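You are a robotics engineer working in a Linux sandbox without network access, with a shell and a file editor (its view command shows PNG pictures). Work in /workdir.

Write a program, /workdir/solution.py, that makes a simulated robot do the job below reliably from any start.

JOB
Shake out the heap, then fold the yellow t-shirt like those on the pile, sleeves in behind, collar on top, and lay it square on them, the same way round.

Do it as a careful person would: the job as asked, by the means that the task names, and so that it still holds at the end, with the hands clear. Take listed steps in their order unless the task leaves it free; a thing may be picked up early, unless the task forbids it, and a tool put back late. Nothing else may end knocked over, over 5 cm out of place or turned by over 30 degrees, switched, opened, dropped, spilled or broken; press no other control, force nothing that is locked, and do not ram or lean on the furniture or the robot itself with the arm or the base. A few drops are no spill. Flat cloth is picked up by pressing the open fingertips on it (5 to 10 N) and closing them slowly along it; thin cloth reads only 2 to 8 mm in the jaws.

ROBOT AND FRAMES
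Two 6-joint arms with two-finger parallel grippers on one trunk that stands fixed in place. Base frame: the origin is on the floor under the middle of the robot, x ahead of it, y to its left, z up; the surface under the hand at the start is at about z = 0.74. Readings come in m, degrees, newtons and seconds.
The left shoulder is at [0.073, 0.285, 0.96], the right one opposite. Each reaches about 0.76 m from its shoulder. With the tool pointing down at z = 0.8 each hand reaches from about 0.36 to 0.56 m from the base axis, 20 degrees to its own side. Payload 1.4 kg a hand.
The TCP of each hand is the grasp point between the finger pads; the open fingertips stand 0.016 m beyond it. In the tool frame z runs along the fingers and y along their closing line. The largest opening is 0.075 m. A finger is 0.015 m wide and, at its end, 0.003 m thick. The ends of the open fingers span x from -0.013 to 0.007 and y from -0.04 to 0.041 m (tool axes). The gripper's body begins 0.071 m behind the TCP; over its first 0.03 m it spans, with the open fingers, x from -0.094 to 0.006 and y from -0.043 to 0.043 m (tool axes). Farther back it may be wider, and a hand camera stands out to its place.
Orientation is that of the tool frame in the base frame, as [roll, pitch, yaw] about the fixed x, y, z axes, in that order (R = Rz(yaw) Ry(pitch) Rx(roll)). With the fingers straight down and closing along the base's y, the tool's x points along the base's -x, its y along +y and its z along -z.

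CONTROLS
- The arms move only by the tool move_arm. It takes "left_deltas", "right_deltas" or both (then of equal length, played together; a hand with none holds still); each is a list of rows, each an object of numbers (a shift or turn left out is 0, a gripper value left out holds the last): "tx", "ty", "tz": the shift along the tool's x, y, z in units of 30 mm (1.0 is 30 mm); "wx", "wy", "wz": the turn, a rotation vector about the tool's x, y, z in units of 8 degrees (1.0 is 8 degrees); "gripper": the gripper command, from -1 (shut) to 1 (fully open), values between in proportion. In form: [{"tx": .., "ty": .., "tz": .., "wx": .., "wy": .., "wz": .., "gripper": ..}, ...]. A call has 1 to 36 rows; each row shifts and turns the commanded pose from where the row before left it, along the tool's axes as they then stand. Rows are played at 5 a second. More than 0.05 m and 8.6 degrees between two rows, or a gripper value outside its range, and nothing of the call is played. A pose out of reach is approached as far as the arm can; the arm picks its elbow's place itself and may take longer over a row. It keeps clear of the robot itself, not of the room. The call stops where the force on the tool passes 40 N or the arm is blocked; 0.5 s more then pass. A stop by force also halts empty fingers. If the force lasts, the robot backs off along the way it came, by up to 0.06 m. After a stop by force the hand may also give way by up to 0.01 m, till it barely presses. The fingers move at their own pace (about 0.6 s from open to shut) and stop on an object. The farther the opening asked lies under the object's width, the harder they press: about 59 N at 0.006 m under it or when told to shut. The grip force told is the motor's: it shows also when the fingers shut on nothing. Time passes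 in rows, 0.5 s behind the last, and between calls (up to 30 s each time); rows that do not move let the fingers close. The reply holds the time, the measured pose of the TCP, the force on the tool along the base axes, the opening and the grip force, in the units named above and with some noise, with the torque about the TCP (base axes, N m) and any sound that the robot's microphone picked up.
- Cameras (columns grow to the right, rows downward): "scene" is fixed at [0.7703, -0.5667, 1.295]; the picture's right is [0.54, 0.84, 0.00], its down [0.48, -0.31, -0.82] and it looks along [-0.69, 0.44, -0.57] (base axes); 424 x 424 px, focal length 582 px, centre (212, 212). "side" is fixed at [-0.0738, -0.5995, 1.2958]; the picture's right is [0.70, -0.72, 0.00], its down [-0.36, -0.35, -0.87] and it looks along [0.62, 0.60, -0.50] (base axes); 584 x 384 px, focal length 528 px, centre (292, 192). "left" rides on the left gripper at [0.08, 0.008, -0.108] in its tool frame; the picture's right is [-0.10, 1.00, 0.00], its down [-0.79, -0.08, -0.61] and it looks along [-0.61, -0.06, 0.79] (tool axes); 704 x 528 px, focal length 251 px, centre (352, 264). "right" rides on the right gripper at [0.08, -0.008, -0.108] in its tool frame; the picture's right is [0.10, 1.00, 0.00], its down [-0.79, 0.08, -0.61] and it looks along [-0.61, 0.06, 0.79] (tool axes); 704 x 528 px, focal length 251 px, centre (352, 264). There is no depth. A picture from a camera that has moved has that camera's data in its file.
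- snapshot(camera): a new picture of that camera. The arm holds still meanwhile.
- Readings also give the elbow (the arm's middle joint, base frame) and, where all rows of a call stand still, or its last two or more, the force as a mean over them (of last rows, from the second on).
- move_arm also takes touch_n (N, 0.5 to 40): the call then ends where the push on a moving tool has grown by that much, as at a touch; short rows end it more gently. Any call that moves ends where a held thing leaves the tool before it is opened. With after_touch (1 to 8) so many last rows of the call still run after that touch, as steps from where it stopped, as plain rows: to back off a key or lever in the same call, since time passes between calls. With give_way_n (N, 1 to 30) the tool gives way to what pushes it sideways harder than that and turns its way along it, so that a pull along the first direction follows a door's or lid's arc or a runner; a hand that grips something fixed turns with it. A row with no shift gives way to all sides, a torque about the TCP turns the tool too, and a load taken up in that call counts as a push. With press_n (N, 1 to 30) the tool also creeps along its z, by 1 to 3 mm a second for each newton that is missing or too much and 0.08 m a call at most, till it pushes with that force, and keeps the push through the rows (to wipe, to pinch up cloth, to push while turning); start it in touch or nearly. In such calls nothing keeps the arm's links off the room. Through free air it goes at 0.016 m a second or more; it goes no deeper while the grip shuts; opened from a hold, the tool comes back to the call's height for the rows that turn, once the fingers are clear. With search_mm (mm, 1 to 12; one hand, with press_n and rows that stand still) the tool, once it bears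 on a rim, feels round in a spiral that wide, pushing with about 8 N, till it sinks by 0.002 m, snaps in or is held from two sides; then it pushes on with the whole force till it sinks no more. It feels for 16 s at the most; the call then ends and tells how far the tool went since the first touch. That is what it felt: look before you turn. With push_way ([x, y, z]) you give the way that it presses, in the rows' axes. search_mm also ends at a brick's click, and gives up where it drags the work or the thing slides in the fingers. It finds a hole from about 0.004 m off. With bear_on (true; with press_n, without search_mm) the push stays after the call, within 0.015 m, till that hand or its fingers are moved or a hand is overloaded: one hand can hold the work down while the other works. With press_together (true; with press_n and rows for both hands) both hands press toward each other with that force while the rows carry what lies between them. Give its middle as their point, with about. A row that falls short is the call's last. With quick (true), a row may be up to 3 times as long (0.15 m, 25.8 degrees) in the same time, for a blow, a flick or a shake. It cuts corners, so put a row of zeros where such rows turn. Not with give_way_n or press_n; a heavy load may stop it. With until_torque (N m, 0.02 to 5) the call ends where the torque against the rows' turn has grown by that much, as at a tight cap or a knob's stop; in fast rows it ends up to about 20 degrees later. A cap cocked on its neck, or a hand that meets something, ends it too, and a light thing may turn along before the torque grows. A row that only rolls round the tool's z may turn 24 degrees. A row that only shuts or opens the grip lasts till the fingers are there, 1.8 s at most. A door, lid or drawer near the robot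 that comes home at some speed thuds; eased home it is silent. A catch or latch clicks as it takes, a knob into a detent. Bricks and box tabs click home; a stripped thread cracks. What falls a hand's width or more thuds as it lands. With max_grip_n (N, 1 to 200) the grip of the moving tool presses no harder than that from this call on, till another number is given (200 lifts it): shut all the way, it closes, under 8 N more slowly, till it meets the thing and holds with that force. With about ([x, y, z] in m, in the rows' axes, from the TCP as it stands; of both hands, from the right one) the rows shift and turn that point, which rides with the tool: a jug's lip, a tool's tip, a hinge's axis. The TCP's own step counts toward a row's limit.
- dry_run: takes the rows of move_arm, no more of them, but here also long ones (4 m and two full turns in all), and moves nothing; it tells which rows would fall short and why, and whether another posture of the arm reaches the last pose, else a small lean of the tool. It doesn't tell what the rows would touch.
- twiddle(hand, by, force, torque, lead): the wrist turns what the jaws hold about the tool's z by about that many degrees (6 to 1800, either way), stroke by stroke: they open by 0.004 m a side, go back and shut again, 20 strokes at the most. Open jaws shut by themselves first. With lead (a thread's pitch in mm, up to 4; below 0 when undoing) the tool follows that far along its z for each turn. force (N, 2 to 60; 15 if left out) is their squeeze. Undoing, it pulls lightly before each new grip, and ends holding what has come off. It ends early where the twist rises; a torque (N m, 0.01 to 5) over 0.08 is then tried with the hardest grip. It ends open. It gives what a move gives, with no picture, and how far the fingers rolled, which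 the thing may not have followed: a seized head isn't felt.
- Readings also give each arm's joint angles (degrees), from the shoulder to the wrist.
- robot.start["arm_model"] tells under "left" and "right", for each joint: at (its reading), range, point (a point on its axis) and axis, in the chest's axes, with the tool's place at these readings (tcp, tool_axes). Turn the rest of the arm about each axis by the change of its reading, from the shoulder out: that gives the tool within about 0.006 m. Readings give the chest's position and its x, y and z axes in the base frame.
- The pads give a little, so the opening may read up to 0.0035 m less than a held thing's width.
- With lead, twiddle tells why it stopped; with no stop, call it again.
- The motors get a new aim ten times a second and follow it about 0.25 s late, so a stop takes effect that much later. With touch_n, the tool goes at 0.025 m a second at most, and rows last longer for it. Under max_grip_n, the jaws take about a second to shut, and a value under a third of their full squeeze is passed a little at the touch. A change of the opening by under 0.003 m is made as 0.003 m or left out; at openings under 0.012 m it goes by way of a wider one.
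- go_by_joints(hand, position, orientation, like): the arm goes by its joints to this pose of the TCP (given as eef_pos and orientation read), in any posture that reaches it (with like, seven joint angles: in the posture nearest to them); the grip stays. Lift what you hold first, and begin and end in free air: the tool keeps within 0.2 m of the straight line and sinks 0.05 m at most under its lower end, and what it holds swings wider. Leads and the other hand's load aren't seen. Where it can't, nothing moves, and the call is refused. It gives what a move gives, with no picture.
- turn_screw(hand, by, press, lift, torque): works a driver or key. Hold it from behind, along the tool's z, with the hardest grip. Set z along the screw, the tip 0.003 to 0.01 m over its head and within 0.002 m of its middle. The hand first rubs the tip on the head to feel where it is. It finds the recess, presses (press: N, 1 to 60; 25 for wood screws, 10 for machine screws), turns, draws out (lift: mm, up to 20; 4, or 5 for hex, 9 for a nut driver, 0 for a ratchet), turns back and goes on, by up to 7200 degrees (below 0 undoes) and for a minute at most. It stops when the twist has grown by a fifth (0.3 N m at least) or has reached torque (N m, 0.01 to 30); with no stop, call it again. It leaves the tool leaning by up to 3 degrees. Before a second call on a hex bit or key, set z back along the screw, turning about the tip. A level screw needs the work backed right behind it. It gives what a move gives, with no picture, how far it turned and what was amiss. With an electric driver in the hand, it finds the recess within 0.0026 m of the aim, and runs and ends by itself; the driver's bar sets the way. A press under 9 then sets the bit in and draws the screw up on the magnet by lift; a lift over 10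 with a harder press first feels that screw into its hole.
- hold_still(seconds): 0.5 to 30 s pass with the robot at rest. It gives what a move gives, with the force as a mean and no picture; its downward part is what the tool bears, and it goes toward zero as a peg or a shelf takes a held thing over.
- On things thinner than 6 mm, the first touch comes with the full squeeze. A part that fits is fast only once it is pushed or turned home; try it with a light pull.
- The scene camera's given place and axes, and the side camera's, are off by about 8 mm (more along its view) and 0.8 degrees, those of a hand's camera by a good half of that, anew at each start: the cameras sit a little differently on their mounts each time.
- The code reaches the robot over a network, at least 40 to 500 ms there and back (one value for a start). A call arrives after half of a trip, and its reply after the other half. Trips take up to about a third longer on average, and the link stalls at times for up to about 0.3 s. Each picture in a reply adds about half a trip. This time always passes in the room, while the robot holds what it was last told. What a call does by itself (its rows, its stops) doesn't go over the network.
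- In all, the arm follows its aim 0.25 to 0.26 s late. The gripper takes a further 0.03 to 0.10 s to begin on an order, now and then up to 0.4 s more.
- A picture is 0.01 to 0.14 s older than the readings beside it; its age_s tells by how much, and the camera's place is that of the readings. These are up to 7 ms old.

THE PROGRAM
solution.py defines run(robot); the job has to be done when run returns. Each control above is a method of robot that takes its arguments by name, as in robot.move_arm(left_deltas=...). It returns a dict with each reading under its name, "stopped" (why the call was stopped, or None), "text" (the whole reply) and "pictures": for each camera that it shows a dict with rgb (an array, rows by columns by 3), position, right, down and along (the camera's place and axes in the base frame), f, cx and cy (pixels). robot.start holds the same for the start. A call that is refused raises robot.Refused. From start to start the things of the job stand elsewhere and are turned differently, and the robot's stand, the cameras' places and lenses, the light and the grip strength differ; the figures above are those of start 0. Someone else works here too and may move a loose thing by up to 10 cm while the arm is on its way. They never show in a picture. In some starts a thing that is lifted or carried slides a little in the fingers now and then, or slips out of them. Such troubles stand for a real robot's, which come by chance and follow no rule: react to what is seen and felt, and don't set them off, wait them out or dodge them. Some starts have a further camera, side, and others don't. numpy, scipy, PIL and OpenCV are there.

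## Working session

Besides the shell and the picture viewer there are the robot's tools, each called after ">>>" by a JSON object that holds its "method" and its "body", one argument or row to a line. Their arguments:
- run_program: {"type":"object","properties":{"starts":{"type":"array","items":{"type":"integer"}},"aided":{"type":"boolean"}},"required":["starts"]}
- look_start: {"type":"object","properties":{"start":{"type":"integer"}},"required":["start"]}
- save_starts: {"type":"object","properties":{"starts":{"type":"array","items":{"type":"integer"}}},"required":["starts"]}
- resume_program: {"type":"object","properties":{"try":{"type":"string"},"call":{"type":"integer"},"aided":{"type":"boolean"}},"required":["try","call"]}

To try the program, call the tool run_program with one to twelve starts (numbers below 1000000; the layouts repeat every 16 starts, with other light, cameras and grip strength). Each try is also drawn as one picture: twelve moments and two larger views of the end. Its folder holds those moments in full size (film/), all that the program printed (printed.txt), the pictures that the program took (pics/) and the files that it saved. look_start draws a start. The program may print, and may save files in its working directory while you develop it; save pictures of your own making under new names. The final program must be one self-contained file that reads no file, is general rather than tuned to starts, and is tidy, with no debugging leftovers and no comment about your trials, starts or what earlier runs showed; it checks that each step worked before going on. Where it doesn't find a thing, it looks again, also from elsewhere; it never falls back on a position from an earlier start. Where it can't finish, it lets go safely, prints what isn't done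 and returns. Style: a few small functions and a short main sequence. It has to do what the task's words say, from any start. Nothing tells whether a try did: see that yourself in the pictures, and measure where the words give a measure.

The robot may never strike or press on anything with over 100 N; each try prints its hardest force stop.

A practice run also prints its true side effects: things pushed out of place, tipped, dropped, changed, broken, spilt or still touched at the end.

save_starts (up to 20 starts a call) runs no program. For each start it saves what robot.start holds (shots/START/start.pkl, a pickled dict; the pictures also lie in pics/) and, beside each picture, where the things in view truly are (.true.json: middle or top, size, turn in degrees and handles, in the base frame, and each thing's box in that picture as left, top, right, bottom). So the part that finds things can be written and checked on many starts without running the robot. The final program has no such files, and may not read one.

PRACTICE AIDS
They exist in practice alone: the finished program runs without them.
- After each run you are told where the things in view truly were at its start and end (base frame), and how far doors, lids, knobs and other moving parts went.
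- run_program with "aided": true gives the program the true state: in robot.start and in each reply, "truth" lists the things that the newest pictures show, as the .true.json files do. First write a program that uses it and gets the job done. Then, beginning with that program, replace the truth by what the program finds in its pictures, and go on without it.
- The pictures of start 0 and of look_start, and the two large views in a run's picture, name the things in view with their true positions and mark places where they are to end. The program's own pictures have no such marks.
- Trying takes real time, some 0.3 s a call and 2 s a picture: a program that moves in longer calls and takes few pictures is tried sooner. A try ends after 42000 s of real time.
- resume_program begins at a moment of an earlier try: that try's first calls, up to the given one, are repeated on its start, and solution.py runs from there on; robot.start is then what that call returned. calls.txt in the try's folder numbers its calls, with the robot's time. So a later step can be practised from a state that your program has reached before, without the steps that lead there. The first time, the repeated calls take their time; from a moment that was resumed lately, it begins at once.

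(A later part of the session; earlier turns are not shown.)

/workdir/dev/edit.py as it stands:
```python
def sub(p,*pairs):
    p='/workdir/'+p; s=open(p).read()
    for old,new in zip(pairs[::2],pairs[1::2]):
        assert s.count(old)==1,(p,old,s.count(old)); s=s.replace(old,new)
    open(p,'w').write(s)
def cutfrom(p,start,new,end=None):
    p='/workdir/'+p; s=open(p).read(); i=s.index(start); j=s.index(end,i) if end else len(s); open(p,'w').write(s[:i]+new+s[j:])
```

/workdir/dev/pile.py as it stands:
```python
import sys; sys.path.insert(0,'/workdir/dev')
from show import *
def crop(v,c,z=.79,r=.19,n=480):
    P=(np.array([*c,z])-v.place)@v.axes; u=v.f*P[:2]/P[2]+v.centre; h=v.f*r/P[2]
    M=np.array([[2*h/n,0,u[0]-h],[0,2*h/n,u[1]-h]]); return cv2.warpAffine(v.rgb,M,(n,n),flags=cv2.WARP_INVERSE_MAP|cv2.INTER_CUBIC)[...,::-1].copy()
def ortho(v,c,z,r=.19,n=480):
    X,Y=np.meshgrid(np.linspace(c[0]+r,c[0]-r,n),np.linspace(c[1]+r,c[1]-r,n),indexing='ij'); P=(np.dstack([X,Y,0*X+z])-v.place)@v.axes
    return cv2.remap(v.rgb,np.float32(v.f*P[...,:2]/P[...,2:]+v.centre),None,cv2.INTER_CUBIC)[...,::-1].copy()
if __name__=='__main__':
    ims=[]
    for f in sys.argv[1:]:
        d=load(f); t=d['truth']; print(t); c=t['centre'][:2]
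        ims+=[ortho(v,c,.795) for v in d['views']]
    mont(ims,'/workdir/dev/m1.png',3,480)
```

```bash
cd /workdir && cat src/a_head.py src/b_arm.py src/c_calib.py
```

```text
"""Shake out a crumpled t-shirt, fold it and lay it on the pile of folded ones."""
import itertools
from collections import namedtuple

import cv2
import numpy as np
from scipy.ndimage import distance_transform_edt, map_coordinates
from scipy.optimize import least_squares
from scipy.spatial import cKDTree
from scipy.spatial.transform import Rotation

cv2.setNumThreads(1)

HANDS = ("left", "right")
TABLE = 0.74


# ---------------------------------------------------------------- the arms
# A pose is [x, y, z, tilt, side, roll]: the point between the fingertips, the outward tilt
# of the hand in the plane of its arm, and the angles of the last two joints.

SHOULDER = {"left": np.array([0.06, 0.3, 0.96]), "right": np.array([0.06, -0.3, 0.96])}
DOWN = np.diag([-1.0, 1.0, -1.0])
UPPER_ARM, FOREARM, FOREARM_BEND = 0.264, 0.2522, 13.76
TCP_TO_TIP, WRIST_TO_TIP = np.array([-0.003, 0.0, 0.016]), np.array([0.041, 0.0, 0.182])
JOINT_LOW = np.array([-140, -80, 35, -83, -80, -113])
JOINT_HIGH = np.array([140, 112, 165, 83, 80, 113])


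def turn(axis, degrees):
    c, s = np.cos(np.radians(degrees)), np.sin(np.radians(degrees))
    return np.array({"x": [[1, 0, 0], [0, c, -s], [0, s, c]],
                     "y": [[c, 0, s], [0, 1, 0], [-s, 0, c]],
                     "z": [[c, -s, 0], [s, c, 0], [0, 0, 1]]}[axis])


def heading(v):
    return np.degrees(np.arctan2(v[1], v[0]))


def links(q):
    """Upper arm, forearm and hand as vectors in the arm's plane, and the tool's axes."""
    wrist = turn("y", q[1] + q[2] + q[3] - 180)
    axes = wrist @ turn("x", q[4]) @ turn("z", q[5]) @ DOWN
    return (turn("y", q[1])[:, 2] * UPPER_ARM, turn("y", q[1] + q[2] - FOREARM_BEND)[:, 2] * FOREARM,
            axes @ WRIST_TO_TIP - 0.074 * wrist[:, 2], axes)


def tool_at(hand, q):
    upper, fore, rest, axes = links(q)
    plane = turn("z", q[0])
    return SHOULDER[hand] + plane @ (upper + fore + rest + [0.02, 0, 0]), plane @ axes


def sag(q):
    """How far the joints give under the arm's weight, in degrees."""
    upper, fore, rest = (v[0] for v in links(q)[:3])
    return np.array([0, 1.05 * upper + 0.67 * fore + 0.3 * rest, 0.67 * fore + 0.3 * rest, 1.6 * rest, 0, 0])


def joints_for(hand, pose):
    """Joint angles for a pose; an arm that is too short for it comes out overstretched."""
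    tilt, side, roll = pose[3:]
    rest = links([0, 0, 0, 180 - tilt, side, roll])[2]
    x, y, z = pose[:3] - SHOULDER[hand]
    out = np.sqrt(max(x * x + y * y - rest[1] ** 2, 1e-6))
    r, z = out - 0.02 - rest[0], z - rest[2]
    straight = (r * r + z * z - UPPER_ARM ** 2 - FOREARM ** 2) / (2 * UPPER_ARM * FOREARM)
    elbow = np.arccos(np.clip(straight, -1, 1)) - max(straight - 1, 0)
    q1 = heading([z, r]) - heading([UPPER_ARM + FOREARM * np.cos(elbow), FOREARM * np.sin(elbow)])
    q2 = np.degrees(elbow) + FOREARM_BEND
    return np.array([heading([x, y]) - heading([out, rest[1]]), q1, q2, 180 - tilt - q1 - q2, side, roll])


def pose_of(hand, position, axes):
    plane = turn("z", -heading(position - axes @ WRIST_TO_TIP - SHOULDER[hand])) @ axes
    tilt, side = heading([-plane[2, 2], plane[0, 2]]), np.degrees(np.arcsin(plane[1, 2]))
    roll = heading(((turn("y", -tilt) @ turn("x", side)).T @ plane @ DOWN)[:, 0])
    return np.array([*position, tilt, side, roll])


def in_reach(hand, pose):
    q = joints_for(hand, pose)
    return bool(np.all((q > JOINT_LOW) & (q < JOINT_HIGH)))


def within_reach(hand, pose):
    """The pose, with the hand tilted just as far as the arm needs."""
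    tilted = (pose + np.array([0, 0, 0, more, 0, 0]) for more in sorted(range(-30, 50), key=abs))
    return next((one for one in tilted if in_reach(hand, one)), np.array(pose, float))


View = namedtuple("View", "rgb place axes f centre")


class Interrupted(Exception):
    """A move was stopped, or a step did not have its effect."""


class Rig:
    """The robot, moved and read in true coordinates."""

    def __init__(self, robot):
        self.robot, self.reading = robot, robot.start
        self.errors = {hand: np.zeros(12) for hand in HANDS}   # joint zeros, camera shift, camera turn
        self.opening = {hand: 0.075 for hand in HANDS}
        self.mount, self.adrift = {}, False
        self.take_over()

    def read_tool(self, hand):
        axes = Rotation.from_euler("xyz", self.reading[hand + "_orientation"], degrees=True).as_matrix()
        return self.reading[hand + "_eef_pos"] + axes @ TCP_TO_TIP, axes

    def read_joints(self, hand):
        return joints_for(hand, pose_of(hand, *self.read_tool(hand)))

    def true_tool(self, hand):
        q = self.read_joints(hand)
        return tool_at(hand, q + sag(q) + self.errors[hand][:6])

    def width(self, hand):
        return self.reading[hand + "_gripper_width"]

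    def take_over(self):
        """Go on from where the hands have got to."""
        self.command = {hand: self.read_tool(hand) for hand in HANDS}
        self.pose = {hand: pose_of(hand, *self.true_tool(hand)) for hand in HANDS}

    def anchor(self):
        """A stop leaves the commanded poses in doubt; set them to those that are read."""
        self.wait(0.5)
        self.take_over()
        self.adrift = False
        for hand in HANDS:
            try:
                self.robot.go_by_joints(hand=hand, position=self.reading[hand + "_eef_pos"], like=self.reading[hand + "_joint angles"],
                                        orientation=self.reading[hand + "_orientation"])
            except self.robot.Refused as refusal:
                LOG(self, 'anchor refused', refusal)
                self.adrift = True

    def interrupt(self, reason):
        self.anchor()
        raise Interrupted(reason)

    def as_read(self, hand, q):
        return q - sag(q) - self.errors[hand][:6]

    def command_for(self, hand, pose):
        return tool_at(hand, self.as_read(hand, joints_for(hand, within_reach(hand, pose))))

    def rows_to(self, step, quick):
        """Rows for one step, for both hands, as many as its speed and the robot's limits ask for."""
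        goal = {hand: within_reach(hand, step[hand]) if hand in step else self.pose[hand] for hand in HANDS}
        opening = {hand: step.get(hand + "_opening", self.opening[hand]) for hand in HANDS}
        farthest = max(np.linalg.norm(goal[hand][:3] - self.pose[hand][:3]) for hand in HANDS)
        least = max(step.get("rows", 1), int(np.ceil(farthest / (0.2 * step.get("speed", 0.7 if quick else 0.24)))))
        for count in range(least, least + 40):
            rows, ends, fits = {hand: [] for hand in HANDS}, dict(self.command), True
            for hand, part in itertools.product(HANDS, np.arange(1, count + 1) / count):
                here, axes = ends[hand]
                if hand in step:
                    ends[hand] = self.command_for(hand, self.pose[hand] + part * (goal[hand] - self.pose[hand]))
                shift = (axes.T @ (ends[hand][0] - ends[hand][1] @ TCP_TO_TIP - here) + TCP_TO_TIP) / 0.03
                spin = Rotation.from_matrix(axes.T @ ends[hand][1]).as_rotvec(degrees=True) / 8
                grip = (self.opening[hand] + part * (opening[hand] - self.opening[hand])) / 0.0375 - 1
                if "rows" not in step:
                    grip = opening[hand] / 0.0375 - 1
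                fits &= max(np.linalg.norm(shift) / 1.65, np.linalg.norm(spin) / 1.06) < (3 if quick else 1)
                rows[hand].append(dict(zip(("tx", "ty", "tz", "wx", "wy", "wz", "gripper"),
                                           map(float, [*shift, *spin, np.clip(grip, -1, 1)]))))
            if fits:
                self.command, self.pose, self.opening = ends, goal, opening
                return rows
        raise Interrupted("no smooth way to that pose")

    def move(self, *steps, quick=False):
        """Play steps such as dict(left=pose, right_opening=0.04, speed=0.1) one after the other."""
        if self.adrift:
            self.anchor()
        parts = [self.rows_to(step, quick) for step in steps]
        rows = {hand: sum((part[hand] for part in parts), []) for hand in HANDS}
        for first in range(0, len(rows["left"]), 36):
            self.reading = self.robot.move_arm(**{hand + "_deltas": rows[hand][first:first + 36] for hand in HANDS},
                                               **({"quick": True} if quick else {}))
            short = [line for line in self.reading["text"].splitlines() if "out of reach" in line]
            if self.reading["stopped"] or short:
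                self.interrupt(self.reading["stopped"] or short[0])
        if max(np.linalg.norm(self.read_tool(hand)[0] - self.command[hand][0]) for hand in HANDS) > 0.045:
            self.interrupt("a hand did not get to its place")

    def wait(self, seconds):
        self.reading = self.robot.hold_still(seconds=seconds)

    def snapshot(self, hand):
        """A picture with the joint angles and the camera's nominal place on the hand."""
        picture = self.robot.snapshot(camera=hand)["pictures"][hand]
        position, axes = self.read_tool(hand)
        if hand not in self.mount:
            camera = np.stack([picture[key] for key in ("right", "down", "along")], 1)
            self.mount[hand] = axes.T @ (picture["position"] - position), Rotation.from_matrix(axes.T @ camera).as_matrix()
        return hand, self.read_joints(hand), picture

    def camera(self, hand, q, errors):
        position, axes = tool_at(hand, q + sag(q) + errors[:6])
        place, camera = self.mount[hand]
        return (position + axes @ (place + errors[6:9]),
                axes @ Rotation.from_rotvec(errors[9:], degrees=True).as_matrix() @ camera)

    def view(self, shot):
        hand, q, picture = shot
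        return View(picture["rgb"], *self.camera(hand, q, self.errors[hand]), picture["f"],
                    np.array([picture["cx"], picture["cy"]]) - 0.5)

    def see(self, hand):
        return self.view(self.snapshot(hand))


# ---------------------------------------------------------------- self-calibration

ERROR_SPREAD = np.array([1.5, 0.4, 0.4, 2, 2, 2.5] + [0.004] * 3 + [0.3] * 3)
GRIPPER_OUTLINE = np.array([[-0.33, -0.24], [-0.9, 0.3], [-0.62, 0.8], [-0.5, 1.1], [0.5, 1.1], [0.62, 0.8],
                            [0.9, 0.3], [0.33, -0.24], [0.13, -0.2], [0.13, 0.25], [-0.13, 0.25], [-0.13, -0.2]])


def gripper_mask(view):
    """The part of a hand camera's picture that its own open gripper may cover."""
    mask = np.zeros(view.rgb.shape[:2], np.uint8)
    return cv2.fillPoly(mask, [np.int32(GRIPPER_OUTLINE * view.f + view.centre)], 1) > 0


def landmarks(view):
    grey = cv2.cvtColor(view.rgb, cv2.COLOR_RGB2GRAY)
    sift = cv2.SIFT_create(1200, contrastThreshold=0.02, enable_precise_upscale=True)
    points, looks = sift.detectAndCompute(grey, np.uint8(~gripper_mask(view)))
    if len(points) < 2:
        return np.zeros((2, 2)), np.zeros((2, 128), np.float32)
    return (np.array([p.pt for p in points]) - view.centre) / view.f, np.sqrt(looks / looks.sum(1, keepdims=True))


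def shared_rays(a, b, most=60):
    """Rays to the landmarks that two pictures share."""
    distance = np.sqrt(np.maximum(2 - 2 * a[1] @ b[1].T, 0))
    best, nearest = distance.argmin(1), np.partition(distance, 1, axis=1)
    sure = (nearest[:, 0] < 0.75 * nearest[:, 1]) & (distance.argmin(0)[best] == np.arange(len(best)))
    pairs = np.hstack([a[0][sure], b[0][best[sure]]])
    if len(pairs) < 15:
        return pairs[:0]
    fitting = cv2.findEssentialMat(pairs[:, :2].copy(), pairs[:, 2:].copy(), np.eye(3), cv2.RANSAC, 0.999, 0.004)[1]
    if fitting is None or fitting.sum() < 12:
        return pairs[:0]
    return np.random.default_rng(0).permutation(pairs[fitting.ravel() > 0])[:most]


def fit_errors(rig, shots):
    """Find the joint zeros and camera mounts under which the rays of all pictures meet."""
    marks = [landmarks(rig.view(shot)) for shot in shots]
    found = [(i, j, shared_rays(marks[i], marks[j])) for i, j in itertools.combinations(range(len(shots)), 2)]
    first, second = (np.concatenate([np.full(len(f[2]), f[k]) for f in found]) for k in (0, 1))
    pairs = np.vstack([f[2] for f in found])
    rays = [np.c_[pairs[:, k:k + 2], np.ones(len(pairs))] for k in (0, 2)]

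    def misses(x, scale):
        errors = dict(zip(HANDS, x.reshape(2, 12) * ERROR_SPREAD))
        places, axes = map(np.array, zip(*(rig.camera(hand, q, errors[hand]) for hand, q, _ in shots)))
        a, b = np.einsum("nij,nj->ni", axes[first], rays[0]), np.einsum("nij,nj->ni", axes[second], rays[1])
        base = places[second] - places[first]
        across_a, across_b = np.cross(base, a), np.cross(base, b)
        miss = (across_a * b).sum(1) / np.sqrt((across_a ** 2 + across_b ** 2).sum(1)) / scale
        return np.r_[0.3 * miss / np.sqrt(1 + miss ** 2 / 4), x]

    x = np.zeros(24)
    for scale in (0.03, 0.008, 0.002):
        x = least_squares(misses, x, args=(scale,), max_nfev=8).x
    rig.errors = dict(zip(HANDS, x.reshape(2, 12) * ERROR_SPREAD))
    return int(np.sum(np.abs(misses(x, 0.002)[:-24]) < 0.4))


SURVEY = [([0.31, 0.30, 1.19, 55, 0, -30], [0.31, -0.30, 1.19, 55, 0, 0]),
          ([0.44, 0.02, 0.955, 15, 0, 50], [0.42, -0.42, 0.955, 10, 0, 55]),
          ([0.27, -0.05, 0.915, 20, -15, 70], [0.27, -0.50, 0.915, 20, -15, 60]),
          ([0.43, 0.11, 1.14, 40, -25, 20], [0.43, -0.275, 1.14, 40, -25, 20]),
          ([0.28, 0.225, 0.905, 10, 20, -30], [0.29, -0.165, 0.925, 10, 20, -30]),
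          ([0.475, 0.25, 0.905, 25, 15, -55], [0.475, -0.145, 0.945, 30, 15, -55]),
          ([0.27, 0.06, 1.135, 27, 11, -110], [0.30, -0.425, 1.115, 22, 26, -110])]


def calibrate(rig):
    shots = [rig.snapshot(hand) for hand in HANDS]
    for poses in SURVEY:
        rig.move(dict(zip(HANDS, poses)))
        shots += [rig.snapshot(hand) for hand in HANDS]
    agreeing = fit_errors(rig, shots)
    for hand in HANDS:
        rig.pose[hand] = pose_of(hand, *rig.true_tool(hand))
    return agreeing
```

```bash
cd /workdir && cat src/d_see.py src/e_scene.py
```

```text
# ---------------------------------------------------------------- seeing
# Places on the table are complex numbers x + iy. Pictures are redrawn as maps of the table top,
# whose rows run along x and whose columns run along y.

CELL, MAP_CORNER, MAP_SHAPE = 0.002, -0.8j, (400, 620)
MAP = MAP_CORNER + CELL * (np.arange(MAP_SHAPE[0])[:, None] + 1j * np.arange(MAP_SHAPE[1]))


def towards(degrees):
    return np.exp(1j * np.radians(degrees))


def read_map(values, places):
    cells = (np.asarray(places) - MAP_CORNER) / CELL
    return map_coordinates(values, [cells.real, cells.imag], np.float32, order=1, mode="nearest")


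def disc(diameter):
    return cv2.getStructuringElement(cv2.MORPH_ELLIPSE, (2 * round(diameter / CELL / 2) + 1,) * 2)


def largest_patch(mask):
    count, labels, stats, _ = cv2.connectedComponentsWithStats(np.uint8(mask), connectivity=4)
    return labels == 1 + stats[1:, cv2.CC_STAT_AREA].argmax() if count > 1 else np.zeros(mask.shape, bool)


def yellow(rgb):
    hue, saturation, value = cv2.split(cv2.cvtColor(cv2.GaussianBlur(rgb, (3, 3), 0), cv2.COLOR_RGB2HSV))
    return (hue >= 11) & (hue <= 29) & (saturation > 135) & (value > 25)


def pink(rgb):
    red, green, blue = cv2.split(np.log(cv2.GaussianBlur(np.float32(rgb), (3, 3), 0) + 8))
    return (red - green > 0.2) & (red + blue - 2 * green > 0.3) & (red > 4)


def table_map(view, height=TABLE + 0.003):
    """The picture as seen from above at this height, and where the table is really in sight."""
    seen = np.float32((np.dstack([MAP.real, MAP.imag, np.full(MAP_SHAPE, height)]) - view.place) @ view.axes)
    pixels = np.float32(view.f * seen[..., :2] / np.maximum(seen[..., 2:], 1e-3) + view.centre)
    free = np.uint8(~gripper_mask(view) | (view.rgb.max(2) > 110) | yellow(view.rgb) | pink(view.rgb))
    free = cv2.erode(free, np.ones((5, 5)))
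    return cv2.remap(view.rgb, pixels, None, cv2.INTER_LINEAR), cv2.remap(free, pixels, None, cv2.INTER_NEAREST) > 0


def mosaic(maps):
    """One map out of several, each filling the gaps of those before it."""
    whole = np.zeros(MAP_SHAPE + (3,), np.uint8)
    for rgb, seen in maps[::-1]:
        whole[seen] = rgb[seen]
    return whole


def bare_table(rgb, seen):
    """The plain, pale ground round the shirt, with the shirt's own place."""
    light = np.log(cv2.GaussianBlur(np.float32(rgb), (0, 0), 1.2) + 8)
    even = cv2.morphologyEx(light, cv2.MORPH_GRADIENT, np.ones((5, 5))).max(2) < 0.12
    plain = cv2.morphologyEx(np.uint8(seen & even & (np.ptp(light, axis=2) < 0.4) & (rgb.max(2) > 90)),
                             cv2.MORPH_OPEN, disc(0.05))
    return largest_patch(plain | cv2.dilate(np.uint8(largest_patch(yellow(rgb) & seen)), disc(0.05)))


def trace(corners, step=0.004):
    """Evenly spaced points along a line that runs anticlockwise, over their outward normals."""
    length = np.r_[0, np.cumsum(abs(np.diff(corners)))]
    along = np.arange(step / 2, length[-1], step)
    ahead = np.interp(along + step, length, corners) - np.interp(along - step, length, corners)
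    return np.array([np.interp(along, length, corners), -1j * ahead / np.maximum(abs(ahead), 1e-9)])


def outline(mask):
    contours = cv2.findContours(np.uint8(mask), cv2.RETR_EXTERNAL, cv2.CHAIN_APPROX_NONE)[0]
    columns, rows = max(contours, key=len)[:, 0].T
    corners = np.convolve(np.pad(MAP[rows, columns], (2, 3), "wrap"), np.ones(5) / 5, "valid")
    points, normals = trace(corners, 0.003)
    return np.array([points + normals * CELL / 2, normals])


class Fit(namedtuple("Fit", "origin way share")):
    """Where a pattern lies and points, and what share of it was found there."""

    def at(self, points):
        return self.origin + self.way * points

    def own(self, places):
        return (places - self.origin) / self.way


def match(edge, pattern, headings=(-180, 180)):
    """Lay a pattern, or a part of one, on an outline so that as much of it as possible coincides."""
    def spread(points, normals):
        return np.c_[points.real, points.imag, 0.012 * normals.real, 0.012 * normals.imag]

    def guess(way):
        i, j = np.nonzero((edge[1, ::2, None] * np.conj(way * pattern[1, ::2])).real > 0.92)
        votes = edge[0, ::2][i] - way * pattern[0, ::2][j]
        low = edge[0].mean() - 0.6 - 0.6j
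        tally = np.histogram2d((votes - low).real, (votes - low).imag, 200, [[0, 1.2]] * 2)[0]
        tally = cv2.GaussianBlur(tally, (0, 0), 1.0)
        return Fit(low + 0.006 * (complex(*np.unravel_index(tally.argmax(), tally.shape)) + 0.5 + 0.5j), way, tally.max())

    def refine(fit):
        for scale in np.geomspace(0.015, 0.005, 8):
            points = fit.at(pattern[0])
            distance, nearest = tree.query(spread(points, fit.way * pattern[1]))
            goals, normals = edge[:, nearest]
            weight, middle = 1 / (1 + (distance / scale) ** 2), points.mean()
            terms = (np.array([1 + 0 * points, 1j + 0 * points, 1j * (points - middle), goals - points]) * normals.conj()).real
            x, y, spin = np.linalg.lstsq((terms[:3] * weight).T, terms[3] * weight, rcond=0.003)[0]
            fit = Fit(middle + (fit.origin - middle) * np.exp(1j * spin) + x + 1j * y, fit.way * np.exp(1j * spin),
                      np.mean(1 / (1 + (distance / 0.01) ** 4)))
        return fit

    tree = cKDTree(spread(*edge))
    guesses = sorted(map(guess, towards(np.arange(*headings, 6))), key=lambda fit: -fit.share)
    return max(map(refine, guesses[:10]), key=lambda fit: fit.share)


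# ---------------------------------------------------------------- the shirt's pattern
# From between the collar's tips; real parts point away from the hem, imaginary parts to the left.

NECK, SHOULDER_END, SLEEVE_END = -0.017 + 0.066j, -0.046 + 0.137j, -0.109 + 0.246j
CUFF_END, ARMPIT, HEM_END = -0.194 + 0.198j, -0.18 + 0.163j, -0.42 + 0.155j
COLLAR = [NECK.conjugate(), -0.052j, -0.009 - 0.03j, -0.011, -0.009 + 0.03j, 0.052j, NECK]
SLEEVE = [SHOULDER_END, SLEEVE_END, CUFF_END, ARMPIT]


def mirrored(corners):
    return list(np.conj(corners[::-1]))


def both_sides(side):
    return trace(mirrored(side) + COLLAR + side + [np.conj(side[-1])])


HALF_LENGTH, HALF_WIDTH = 0.215, 0.088
FLANK = [-0.21 + 0.16j, -0.38 + 0.155j]
FLAT = np.hstack([trace([SHOULDER_END.conjugate()] + COLLAR + [SHOULDER_END]), trace(FLANK), trace(mirrored(FLANK))])
LEFT_TOP = trace(COLLAR + SLEEVE)
RIGHT_TOP = trace(mirrored(SLEEVE) + COLLAR)
HEM = trace([HEM_END + 0.12 + 0.004j, HEM_END, HEM_END.conjugate(), HEM_END.conjugate() + 0.12 - 0.004j])
STRIP = both_sides([-0.027 + 1j * HALF_WIDTH, -0.41 + 0.078j])
FOLDED = both_sides([-0.022 + 0.087j, -0.208 + 0.085j, -0.215 + 0.05j])


def stray(edge, fit, pattern):
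    """The greatest distance between an outline and a pattern laid on it."""
    distances = abs(edge[0][:, None] - fit.at(pattern[0]))
    return max(distances.min(0).max(), distances.min(1).max())


def neckline(rgb, shirt):
    """The deep round seam that only the collar's front has: how dark it shows, and its centre."""
    light = np.log(cv2.GaussianBlur(np.float32(rgb[..., :2]).sum(2), (0, 0), 0.6) + 8)
    light[~yellow(rgb)] = np.nan
    centres = shirt.at(np.arange(-0.03, 0.026, 0.0015)[:, None] + 1j * np.arange(-0.036, 0.037, 0.0015)).ravel()
    arcs = -shirt.way * np.arange(0.035, 0.066, 0.0025)[:, None] * towards(np.linspace(-60, 60, 48))
    rings = read_map(light, centres[:, None, None] + arcs)
    darker = np.nan_to_num((rings[:, :-4] + rings[:, 4:]) / 2 - rings[:, 2:-2])
    all_along = np.sort(darker.reshape(len(centres), -1, 6, 8).mean(3))[..., 1].max(1)
    return all_along.max(), centres[all_along.argmax()]


# ---------------------------------------------------------------- the table and what is on it

PILE_TOP = TABLE + 0.042
OVER_PILE = {"left": [0.27, 0.06, 1.135, 27, 11, -110], "right": [0.30, -0.425, 1.115, 22, 26, -110]}
OVER_SHIRT = [0.38, -0.04, 1.115, 28, -30, 105]
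PARKED = {"left": np.array([0.3, 0.33, 1.05, 15, 0, 0]), "right": np.array([0.26, -0.55, 1.05, 15, 0, 0])}


def flat(position):
    return complex(*position[:2])


def unit(way):
    return way / abs(way)


def area(mask):
    return mask.sum() * CELL ** 2


def distance_to(mask):
    """Distance to a region of the map; below zero within it."""
    return CELL * (distance_transform_edt(~mask) - distance_transform_edt(mask))


class Scene:
    """What the hand cameras have shown of the table."""

    def __init__(self):
        self.bare, self.pile, self.obstacles = np.zeros(MAP_SHAPE, bool), None, []

    def look(self, rig):
        """Find the shirt and the pile, from other places too if need be."""
        for shift in ([0, 0], [0.05, 0.06], [0.03, -0.06]):
            aside = np.r_[shift, 0, 0, 0, 0]
            rig.move(*travel(rig, self, {hand: OVER_PILE[hand] + aside for hand in HANDS}, 0.075))
            over_pile, right = rig.see("left"), rig.see("right")
            rig.move({"left": OVER_SHIRT + aside})
            if self.find([right, rig.see("left"), over_pile]):
                return self.map_free_room()
        raise Interrupted("the yellow t-shirt or the pile is not in sight")

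    def find(self, views):
        self.views, self.maps = views, [table_map(view) for view in views]
        self.seen_by = {"right": largest_patch(yellow(mosaic(self.maps))),
                        "left": largest_patch(yellow(mosaic(self.maps[1:] + self.maps[:1])))}
        self.shirt = self.seen_by["left"] & self.seen_by["right"]
        top = largest_patch(pink(self.at_height(PILE_TOP - 0.007)))
        if area(top) > 0.028:
            self.pile = match(outline(top), FOLDED)
        return self.pile is not None and area(self.shirt) > 0.005

    def at_height(self, height):
        return mosaic([table_map(view, height) for view in self.views[::-1]])

    def map_free_room(self):
        self.bare |= np.any([bare_table(*one) for one in self.maps], 0)
        beside = self.pile.own(MAP) + HALF_LENGTH / 2
        self.to_pile = distance_to((abs(beside.real) < 0.115) & (abs(beside.imag) < 0.1))
        in_the_way = (cv2.morphologyEx(np.uint8(~self.bare), cv2.MORPH_OPEN, disc(0.02)) > 0) & (self.to_pile > 0.05)
        self.to_things = distance_to(in_the_way & (MAP.real > 0.3) & (MAP.imag < 0.25))
        to_edge = distance_to(in_the_way & (MAP.real <= 0.3))
        self.crowding = np.max([0 * to_edge, 0.015 - self.to_things, 0.4 * (0.01 - to_edge), 0.4 * (0.015 - self.to_pile)], 0)
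        self.obstacles = [(self.to_pile, PILE_TOP, 0), (self.to_things, 1.0, 0.25)]

    def collar(self, shirt):
        """The place between the collar's tips, or None unless the collar shows its front."""
        darkness, centres = map(np.array, zip(*(neckline(rgb, shirt) for rgb, _ in self.maps)))
        LOG(RIG[0], 'neckline', darkness)
        if np.median(darkness) > 0.042:
            below = centres[darkness > 0.042].mean() - 0.045 * shirt.way
            return self.edge_from("right", below, shirt.way) + 0.011 * shirt.way

    def edge_from(self, hand, inside, way):
        """Where a line from within the shirt leaves it, as this hand's camera sees it."""
        line = inside + way * np.arange(0, 0.3, 0.001)
        return line[np.argmax(read_map(np.float32(self.seen_by[hand]), line) < 0.5)]

    def on_cloth(self, place):
        inner = MAP[cv2.erode(np.uint8(self.shirt), disc(0.02)) > 0]
        return inner[abs(inner - place).argmin()]

    def awkward(self, hand, places):
        """By how much places on the table lie too near or too far for a pinch of this hand."""
        away = abs(places - flat(SHOULDER[hand]))
        return np.max([0 * away, away - 0.605, 0.17 - away, 2 * (0.22 - places.real),
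                       2 * (0.04 - read_map(self.to_pile, places)), 0.04 - read_map(self.to_things, places)], 0)

    def best_place(self, shape, aim, touched, far):
        """Where a shape lies free, with its touched places handy and its far place within the left hand's reach."""
        origins = (np.arange(0.19, 0.355, 0.01)[:, None] + 1j * np.arange(-0.5, 0, 0.01)).reshape(-1, 1, 1)
        turns = np.arange(-30, 31, 5)[:, None]

        def at(points):
            return origins + towards(aim + turns) * np.atleast_1d(points)

        rim = trace(np.r_[shape, shape[0]], 0.06)[0]
        excess = [read_map(self.crowding, at(np.r_[rim, (rim[::2] + rim.mean()) / 2, rim.mean()])),
                  np.maximum(abs(at(far) - flat(SHOULDER["left"])) - 0.7, 0), 2 * np.maximum(0.22 - at(far).real, 0),
                  *(self.awkward(hand, at(touched[hand])) for hand in HANDS)]
        cost = sum((part ** 2).sum(2) for part in excess)
        cost += (0.0005 * turns.T) ** 2 + (0.05 * abs(origins[:, 0] - 0.22 + 0.2j)) ** 2
        i, j = np.unravel_index(cost.argmin(), cost.shape)
        return Fit(origins[i, 0, 0], towards(aim + turns[j, 0]), cost.min())


# ---------------------------------------------------------------- postures
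# Each arm is covered with balls (x, y, z, radius) in the axes of its upper arm, forearm, wrist and tool.

BALLS = [np.array(part) for part in (
    [[0, 0, 0.1, 0.06], [0, 0, 0.167, 0.057], [0, 0, 0.231, 0.07]],
    [[-0.06, 0, 0.033, 0.104], [0, 0, 0.14, 0.056], [-0.007, 0, 0.206, 0.058], [0.006, 0, 0.252, 0.063]],
    [[0.066, 0, -0.076, 0.047]],
    [[-0.012, 0, -0.025, 0.034], [-0.002, 0.03, -0.07, 0.019], [-0.002, -0.03, -0.07, 0.019], [-0.077, 0.024, -0.082, 0.026],
     [-0.077, -0.024, -0.082, 0.026], [-0.055, 0, -0.17, 0.042], [0.09, 0, -0.138, 0.019], [0.027, 0, -0.143, 0.021]])]
RADII = np.vstack(BALLS)[:, 3]
OF_HAND, BEHIND_FINGERS = slice(8, None), slice(9, None)


def balls(hand, q):
    upper, fore, rest, axes = links(q)
    frames = [(0, turn("y", q[1])), (upper, turn("y", q[1] + q[2] - FOREARM_BEND)),
              (upper + fore, turn("y", q[1] + q[2] + q[3] - 180)), (upper + fore + rest, axes)]
    centres = np.vstack([origin + part[:, :3] @ frame.T for part, (origin, frame) in zip(BALLS, frames)])
    return SHOULDER[hand] + (centres + [0.02, 0, 0]) @ turn("z", q[0]).T


def from_trunk(x, y, z):
    """Distance from the beam that carries the arms, and from their two posts."""
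    ahead, above = x - 0.159, abs(z - 0.83) - 0.027
    beam = np.linalg.norm(np.maximum([ahead, abs(y) - 0.44, above], 0), axis=0) + np.minimum(np.maximum(ahead, above), 0) * (abs(y) < 0.44)
    return np.minimum(beam, np.linalg.norm([x - 0.054, abs(y) - 0.3, np.maximum(z - 0.977, 0)], axis=0) - 0.06)


def strain(rig, scene, joints):
    """By how much the arms go beyond their ranges, into each other and into the things around, in metres."""
    left, right = (balls(hand, rig.as_read(hand, joints[hand])) for hand in HANDS)
    between = np.linalg.norm(left[:, None] - right, axis=2) - RADII[:, None] - RADII
    trunk = from_trunk(*np.vstack([left[OF_HAND], right[OF_HAND]]).T) - np.tile(RADII[OF_HAND], 2)
    tight = np.r_[-0.008 - between.ravel(), 0.025 - trunk]
    x, y, z = np.vstack([balls(hand, joints[hand])[BEHIND_FINGERS] for hand in HANDS]).T
    things = [np.maximum(read_map(distance, x + 1j * y) + slope * (z - TABLE), z - top)
              for distance, top, slope in scene.obstacles]
    room = np.min(things + [z - TABLE - 0.01], 0) - np.tile(RADII[BEHIND_FINGERS], 2)
    beyond = [0.002 * (np.maximum(JOINT_LOW - q, q - JOINT_HIGH) + 1.5) for q in joints.values()]
    return np.maximum(0, np.concatenate([np.maximum(tight, 0.08 * (tight + 0.02)), 0.002 - room, *beyond]))


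def pointing(closing, lean=0):
    """Axes of a hand that closes along one way and leans from the vertical by a vector in degrees."""
    leaning = Rotation.from_rotvec([np.imag(lean), -np.real(lean), 0], degrees=True).as_matrix()
    return leaning @ turn("z", np.angle(closing, deg=True) - 90) @ DOWN


def postures(rig, scene, places, height, wanted, before=None):
    """Poses with the fingertips at these places and as near the wanted axes as the arms and the room allow.

    They follow on from the poses before; without those, they are for a pinch, with both fingertips level.
    """
    tips = {hand: np.array([place.real, place.imag, z]) for (hand, place), z in zip(places.items(), np.broadcast_to(height, len(places)))}
    first = np.array([(before[hand] if before else within_reach(hand, pose_of(hand, tips[hand], wanted[hand])))[3:]
                      for hand in tips])

    def poses(change):
        return {hand: np.r_[tips[hand], angles] for hand, angles in zip(tips, first + change.reshape(-1, 3))}

    def misses(change):
        joints = {hand: joints_for(hand, pose) for hand, pose in {**rig.pose, **poses(change)}.items()}
        axes = np.array([tool_at(hand, joints[hand])[1] for hand in tips])
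        return np.r_[300 * strain(rig, scene, joints), 30 * (not before) * axes[:, 2, 1],
                     (axes - [wanted[hand] for hand in tips]).ravel(), 0.008 * change]

    tried = []
    for tilt in (0, 25, -20):
        tried.append(least_squares(misses, np.tile([tilt, 0.0, 0.0], len(tips)), x_scale=15.0, max_nfev=30, xtol=1e-3, ftol=1e-3))
        found = min(tried, key=lambda one: one.cost)
        if np.abs(found.fun[:-12 * len(tips)]).max() < 1.5:
            break
    else:
        LOG(rig, 'strained', bool(before), np.round(list(places.values()), 3), np.round(height, 3), np.abs(found.fun).argmax(), np.abs(found.fun).max().round(1), found.x)
        if not before and np.abs(found.fun[:-12 * len(tips)]).max() > 3:
            raise Interrupted("out of reach")
    return poses(found.x)


def travel(rig, scene, goal, opening):
    """Steps that take empty hands to these poses: both at once, or one first if that keeps them clearer."""
    def tightness(route):
        worst, here = 0, rig.pose
        for stop in route:
            there = {**here, **stop}
            for part in np.linspace(0.1, 1, 10):
                poses = {hand: within_reach(hand, here[hand] + part * (there[hand] - here[hand])) for hand in HANDS}
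                worst = max(worst, strain(rig, scene, {hand: joints_for(hand, poses[hand]) for hand in HANDS}).max())
            here = there
        return worst + 0.005 * len(route)

    routes = [[goal]] + [[{hand: poses[hand]}, goal] for poses in (goal, PARKED) for hand in goal]
    first, *rest = min(routes, key=tightness)
    return [{**first, **{hand + "_opening": opening for hand in goal}}, *rest]
```

```bash
cd /workdir && cat mk.sh dev/dbg.py dev/exp10.py dev/exp8.py dev/zoom.py dev/show.py dev/abc.py dev/res.sh dev/brief.sh; ls runs/025_start22 runs/025_start22/film
```

```text
#!/bin/sh
cd /workdir; cat src/[a-g]_*.py dev/dbg.py dev/$1.py > solution.py


# ================= dev only
import pickle, time, traceback, os
LOGF = open('log.txt', 'w', buffering=1); T0 = time.time(); DUMPN = [0]; TRUTH = [None]; RIG = [None]; CALLF = open('calls.pkl', 'wb')
np.set_printoptions(precision=3, suppress=True, linewidth=170)
def LOG(rig, *a): print(('%6.1f %5.0f ' % (rig.reading['t'], time.time() - T0) + ' '.join(map(str, a))).replace('np.float64', ''), file=LOGF)
def tshirt(r):
    for t in r.get('truth') or []:
        if t['name'].startswith('yellow'): return t
class Spy:
    def __init__(s, robot): s.r = robot; s.n = 0
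    def __getattr__(s, k):
        v = getattr(s.r, k)
        if k in ('start', 'Refused'): return v
        def f(**kw):
            out = v(**kw); s.n += 1; TRUTH[0] = tshirt(out) or TRUTH[0]
            if k != 'snapshot':
                pickle.dump((s.n, k, kw, {a: b for a, b in out.items() if a != 'pictures'}, dict(RIG[0].command), dict(RIG[0].pose)), CALLF); CALLF.flush()
            return out
        return f
def DUMP(rig, tag, views=(), fixed=False):
    DUMPN[0] += 1; name = 'd%02d_%s' % (DUMPN[0], tag); ims = []
    if fixed:
        for c in ('scene', 'side'):
            try: s = rig.robot.snapshot(camera=c); cv2.imwrite(name + '_' + c + '.jpg', s['pictures'][c]['rgb'][..., ::-1])
            except Exception: pass
    t = TRUTH[0]
    if views: pickle.dump(dict(views=[(cv2.imencode('.png', v.rgb)[1],) + tuple(v[1:]) for v in views], truth=t, errors=rig.errors, mount=rig.mount, pose=rig.pose), open(name + '.pkl', 'wb'))
    LOG(rig, name, 'call', rig.robot.n, *(('open', t['lies_open'], 'own', t['own_corners'], 'neck', t['neck'], 'top', t['top_z']) if t else ()))
V = {}
import glob, re
def calls_of(d):
    fh = open(d + '/calls.pkl', 'rb'); L = []
    try:
        while 1: L.append(pickle.load(fh))
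    except Exception: return L
def load_dump(f):
    d = pickle.load(open(f, 'rb')); d['views'] = [View(cv2.imdecode(v[0], 1), *v[1:]) for v in d['views']]; return d
def resumed(rig):
    """Rebuild rig and scene at the moment that was resumed."""
    st = rig.robot.start; here = os.path.basename(os.getcwd()); k = re.search(r'start(\d+)', here).group(1)
    for d in sorted(glob.glob('/workdir/runs/*_start' + k + '*')):
        if d.endswith(here) or not os.path.exists(d + '/calls.pkl'): continue
        c = [c for c in calls_of(d) if len(c) > 5 and abs(c[3]['t'] - st['t']) < 0.15 and np.abs(np.subtract(c[3]['left_eef_pos'] + c[3]['right_eef_pos'], list(st['left_eef_pos']) + list(st['right_eef_pos']))).max() < 0.002]
        if c: break
    else: raise RuntimeError('no such moment %s %s' % (st['t'], here))
    c = c[0]; rig.command, rig.pose = c[4], c[5]; scene = Scene(); fresh = False
    rig.opening = {h: (c[2][h + '_deltas'][-1]['gripper'] + 1) * .0375 for h in HANDS}
    if os.path.exists(d + '/scene0.pkl'): scene, rig.errors, rig.mount = (lambda s, e, m: ((scene.__dict__.update(s), scene)[1], e, m))(*pickle.load(open(d + '/scene0.pkl', 'rb')))
    for line in open(d + '/log.txt'):
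        m = re.search(r'(d\d+_after\S*) call (\d+)', line)
        if m and int(m.group(2)) <= c[0] + 1:
            D = load_dump(d + '/' + m.group(1) + '.pkl'); rig.errors, rig.mount = D['errors'], D['mount']; scene.find(D['views']); scene.map_free_room(); fresh = int(m.group(2)) == c[0] + 1; TRUTH[0] = D['truth']
    pickle.dump((dict(bare=scene.bare, pile=scene.pile and tuple(scene.pile)), rig.errors, rig.mount), open('scene0.pkl', 'wb'))
    if type(scene.pile) is tuple: scene.pile = Fit(*scene.pile)
    LOG(rig, 'resumed', d, c[0], fresh)
    if not fresh: scene.look(rig)
    return scene
def variant(table):
    n = int(os.path.basename(os.getcwd())[:3]); V.update(table.get(n, {})); return n
NAMES = dict(shake_out='shake', spread_by_sleeves='sleeves', lay_flat='flat', fold_sides='sides', fold_onto_pile='pile', take_off_pile='off')
def ENOUGH(rig, step): return rig.reading['t'] > dict(fold_onto_pile=520, fold_sides=470, lay_flat=430, spread_by_sleeves=400, take_off_pile=450, shake_out=330)[step.__name__]
def run(robot):
    rig = RIG[0] = Rig(Spy(robot))
    try:
        LOG(rig, 'cal', calibrate(rig)); print(work(rig, Scene()))
    except Exception as e:
        LOG(rig, traceback.format_exc()); print(repr(e)[:150])

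def main(rig):
    V.update(eval(open('/workdir/dev/variant.txt').read()))
    scene = resumed(rig); LOG(rig, V)
    for op in V['ops']:
        edge = outline(scene.shirt); fit = match(edge, dict(flat=HEM, sides=FLAT, pile=STRIP)[op]); LOG(rig, fit)
        if op == 'pile' and fit.way.real < 0: fit = Fit(fit.at(-0.41), -fit.way, fit.share)
        dict(flat=lay_flat, sides=fold_sides, pile=fold_onto_pile)[op](rig, scene, fit)
        scene.look(rig); DUMP(rig, 'after_' + op, scene.views)
def run(robot):
    rig = RIG[0] = Rig(Spy(robot))
    try: main(rig)
    except Exception as e:
        LOG(rig, traceback.format_exc()); print(repr(e)[:150])
"""zoom.py cols width files: crop fixed-camera pictures round the yellow"""
import sys; sys.path.insert(0,'/workdir/dev')
from show import *
ims=[]
for f in sys.argv[3:]:
    im=cv2.imread(f); m=largest_patch(yellow(im[...,::-1].copy())); y,x=np.nonzero(m); c=((x.min()+x.max())/2,(y.min()+y.max())/2); h=max(np.ptp(x),np.ptp(y))*.5+35; n=500
    ims.append(cv2.warpAffine(im,np.array([[2*h/n,0,c[0]-h],[0,2*h/n,c[1]-h]]),(n,n),flags=cv2.WARP_INVERSE_MAP|cv2.INTER_CUBIC))
mont(ims,'/workdir/dev/m1.png',int(sys.argv[1]),int(sys.argv[2]),[f.split('start')[-1][:-4] for f in sys.argv[3:]])
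import sys,glob,pickle,time; sys.path.insert(0,'/workdir/dev')
from mont import mont
exec(''.join(open(f).read() for f in sorted(glob.glob('/workdir/src/[a-d]_*.py'))))
np.set_printoptions(precision=3, suppress=True, linewidth=170)
def load(f):
    d=pickle.load(open(f,'rb')); d['views']=[View(cv2.imdecode(v[0],1),*v[1:]) for v in d['views']]; return d
def mos(f,z=TABLE+.003):
    d=load(f); vs=d['views'][::-1] if '/004_' in f else d['views']; return mosaic([table_map(v,z) for v in vs])
def px(p): c=(p-MAP_CORNER)/CELL; return int(round(c.imag)),int(round(c.real))
def draw(im,pts,col,r=0):
    for p in np.atleast_1d(pts): cv2.circle(im,px(p),r,col,-1 if r<2 else 1)
def cut(im,crop=(40,370,60,520)): return im[crop[0]:crop[1],crop[2]:crop[3]][::-1,::-1].copy()
def top(f,crop=(40,370,60,520),marks=True):
    out=mos(f)[...,::-1].copy(); d=pickle.load(open(f,'rb')); t=d.get('truth')
    if t and marks:
        for p,c in zip(t['own_corners']+[t['neck']],[(255,0,0),(255,200,0),(0,0,255),(255,0,255),(0,160,0)]): draw(out,complex(*p[:2]),c,3)
    return cut(out,crop)
if __name__=='__main__':
    fs=sys.argv[4:]; mont([top(f) if f.endswith('pkl') else f for f in fs],sys.argv[1],int(sys.argv[2]),int(sys.argv[3]),[f.split('/')[-2][9:]+' '+f.split('/')[-1][:-4] for f in fs])
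"""flat / strip / pile pictures of runs"""
import sys; sys.path.insert(0,'/workdir/dev')
from pile import *
ims=[];labs=[]
for d in sum((sorted(glob.glob('/workdir/runs/%s*'%d)) for d in sys.argv[1:]),[]):
    fs=sorted(glob.glob(d+'/d*after*.pkl')); pile=None
    for i,f in enumerate(fs):
        if 'after_sides.' not in f: continue
        D=load(f); pile=match(outline(largest_patch(pink(mosaic([table_map(v,.775) for v in D['views'][::-1]])))),FOLDED)
        for g in (fs[i-1:i+2]+[None])[:3]:
            if g is None: ims.append(ims[-1]*0); labs.append(''); continue
            D=load(g); c=D['truth']['centre'][:2]; labs.append(g.split('start')[-1][:-4].replace('after_',''))
            if 'pile' in g:
                m=pile.at(-.107); im=ortho(D['views'][2],(m.real,m.imag),.8,.17); P=lambda p:(int(240-(p-m).imag/.34*480),int(240-(p-m).real/.34*480))
                for p in pile.at(FOLDED[0]): cv2.circle(im,P(p),1,(255,0,0),-1)
                for p in D['truth']['corners']: cv2.circle(im,P(complex(*p[:2])),4,(0,0,255),-1)
                ims.append(im)
            else:
                im=mos(g)[...,::-1].copy()
                for p,k in zip(D['truth']['own_corners'],[(255,0,0),(255,200,0),(0,0,255),(255,0,255)]): draw(im,complex(*p[:2]),k,2)
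                u,v=px(complex(*c)); ims.append(im[max(v-130,0):v+130,u-130:u+130][::-1,::-1].copy())
mont(ims,'/workdir/dev/m1.png',6,330,labs)
#!/bin/sh
# usage: res.sh 015 [cols width] -> log + montage of a resumed try
cd /workdir; for d in runs/$1*; do grep -v "^ *File\|~~\|\^^" $d/log.txt | sed -E 's/ own .* top / top /; s/np.complex128//g; s/([0-9]\.[0-9]{3})[0-9]+/\1/g' | cut -c1-150; python3 dev/show.py dev/m1.png ${2:-4} ${3:-400} $(ls $d/d*.jpg $d/d*.pkl 2>/dev/null| sort); done
#!/bin/sh
for d in /workdir/runs/$1_start*; do echo "== ${d##*start}"; grep -E "INTERR|Error|shut|refused|stray|after_" $d/log.txt | sed -E 's/^ *([0-9]+)\.[0-9] +[0-9]+ /\1 /; s/ call .*//; s/the commanded pose is now the measured one//; s/the cloth is not in the fingers/EMPTY/; s/INTERRUPTED/!!/; s/out of reach, approached as far as the arm can: //; s/d[0-9]+_after_/>/; s/\(.left., /L/; s/\(.right., /R/; s/shut \[//; s/\)\]//; s/\), / /; s/0\.00([0-9])/\1./g' | cut -c1-130 | tr -s ' ' | awk '{printf "%s | ", $0} END {print ""}'; done
runs/025_start22:
calls.pkl
calls.txt
d01_after_None.pkl
d02_tip.pkl
d03_tip.pkl
d04_after_shake.pkl
d05_hemhang_scene.jpg
d05_hemhang_side.jpg
d06_after_flat.pkl
d07_sidehang_scene.jpg
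d07_sidehang_side.jpg
d08_after_sides.pkl
d09_halfhang_scene.jpg
d09_halfhang_side.jpg
d10_after_pile.pkl
d11_after_off.pkl
d12_tip.pkl
d13_tip.pkl
d14_after_shake.pkl
d15_after_sleeves!.pkl
d16_after_sleeves!.pkl
d17_after_sleeves!.pkl
film
film.png
log.txt
pics
printed.txt
solution.py

runs/025_start22/film:
00_0s.png
01_29s.png
02_50s.png
03_76s.png
04_99s.png
05_121s.png
06_143s.png
07_170s.png
08_213s.png
09_272s.png
10_322s.png
11_399s.png
```

```bash
cd /workdir && python3 - <<'E'
exec(open('dev/edit.py').read())
sub('dev/zoom.py',"y,x=np.nonzero(m);","y,x=np.nonzero(m if m.sum()>50 else ~m);")
E
python3 dev/zoom.py 6 300 $(ls runs/025*/d*halfhang*.jpg | head -18); cp dev/m1.png dev/m2.png; python3 dev/abc.py 025; ls -la dev/m1.png dev/m2.png
```

```text
-rw-r--r-- 1 agent agent 3727150 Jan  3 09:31 dev/m1.png
-rw-r--r-- 1 agent agent 1579517 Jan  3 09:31 dev/m2.png
```

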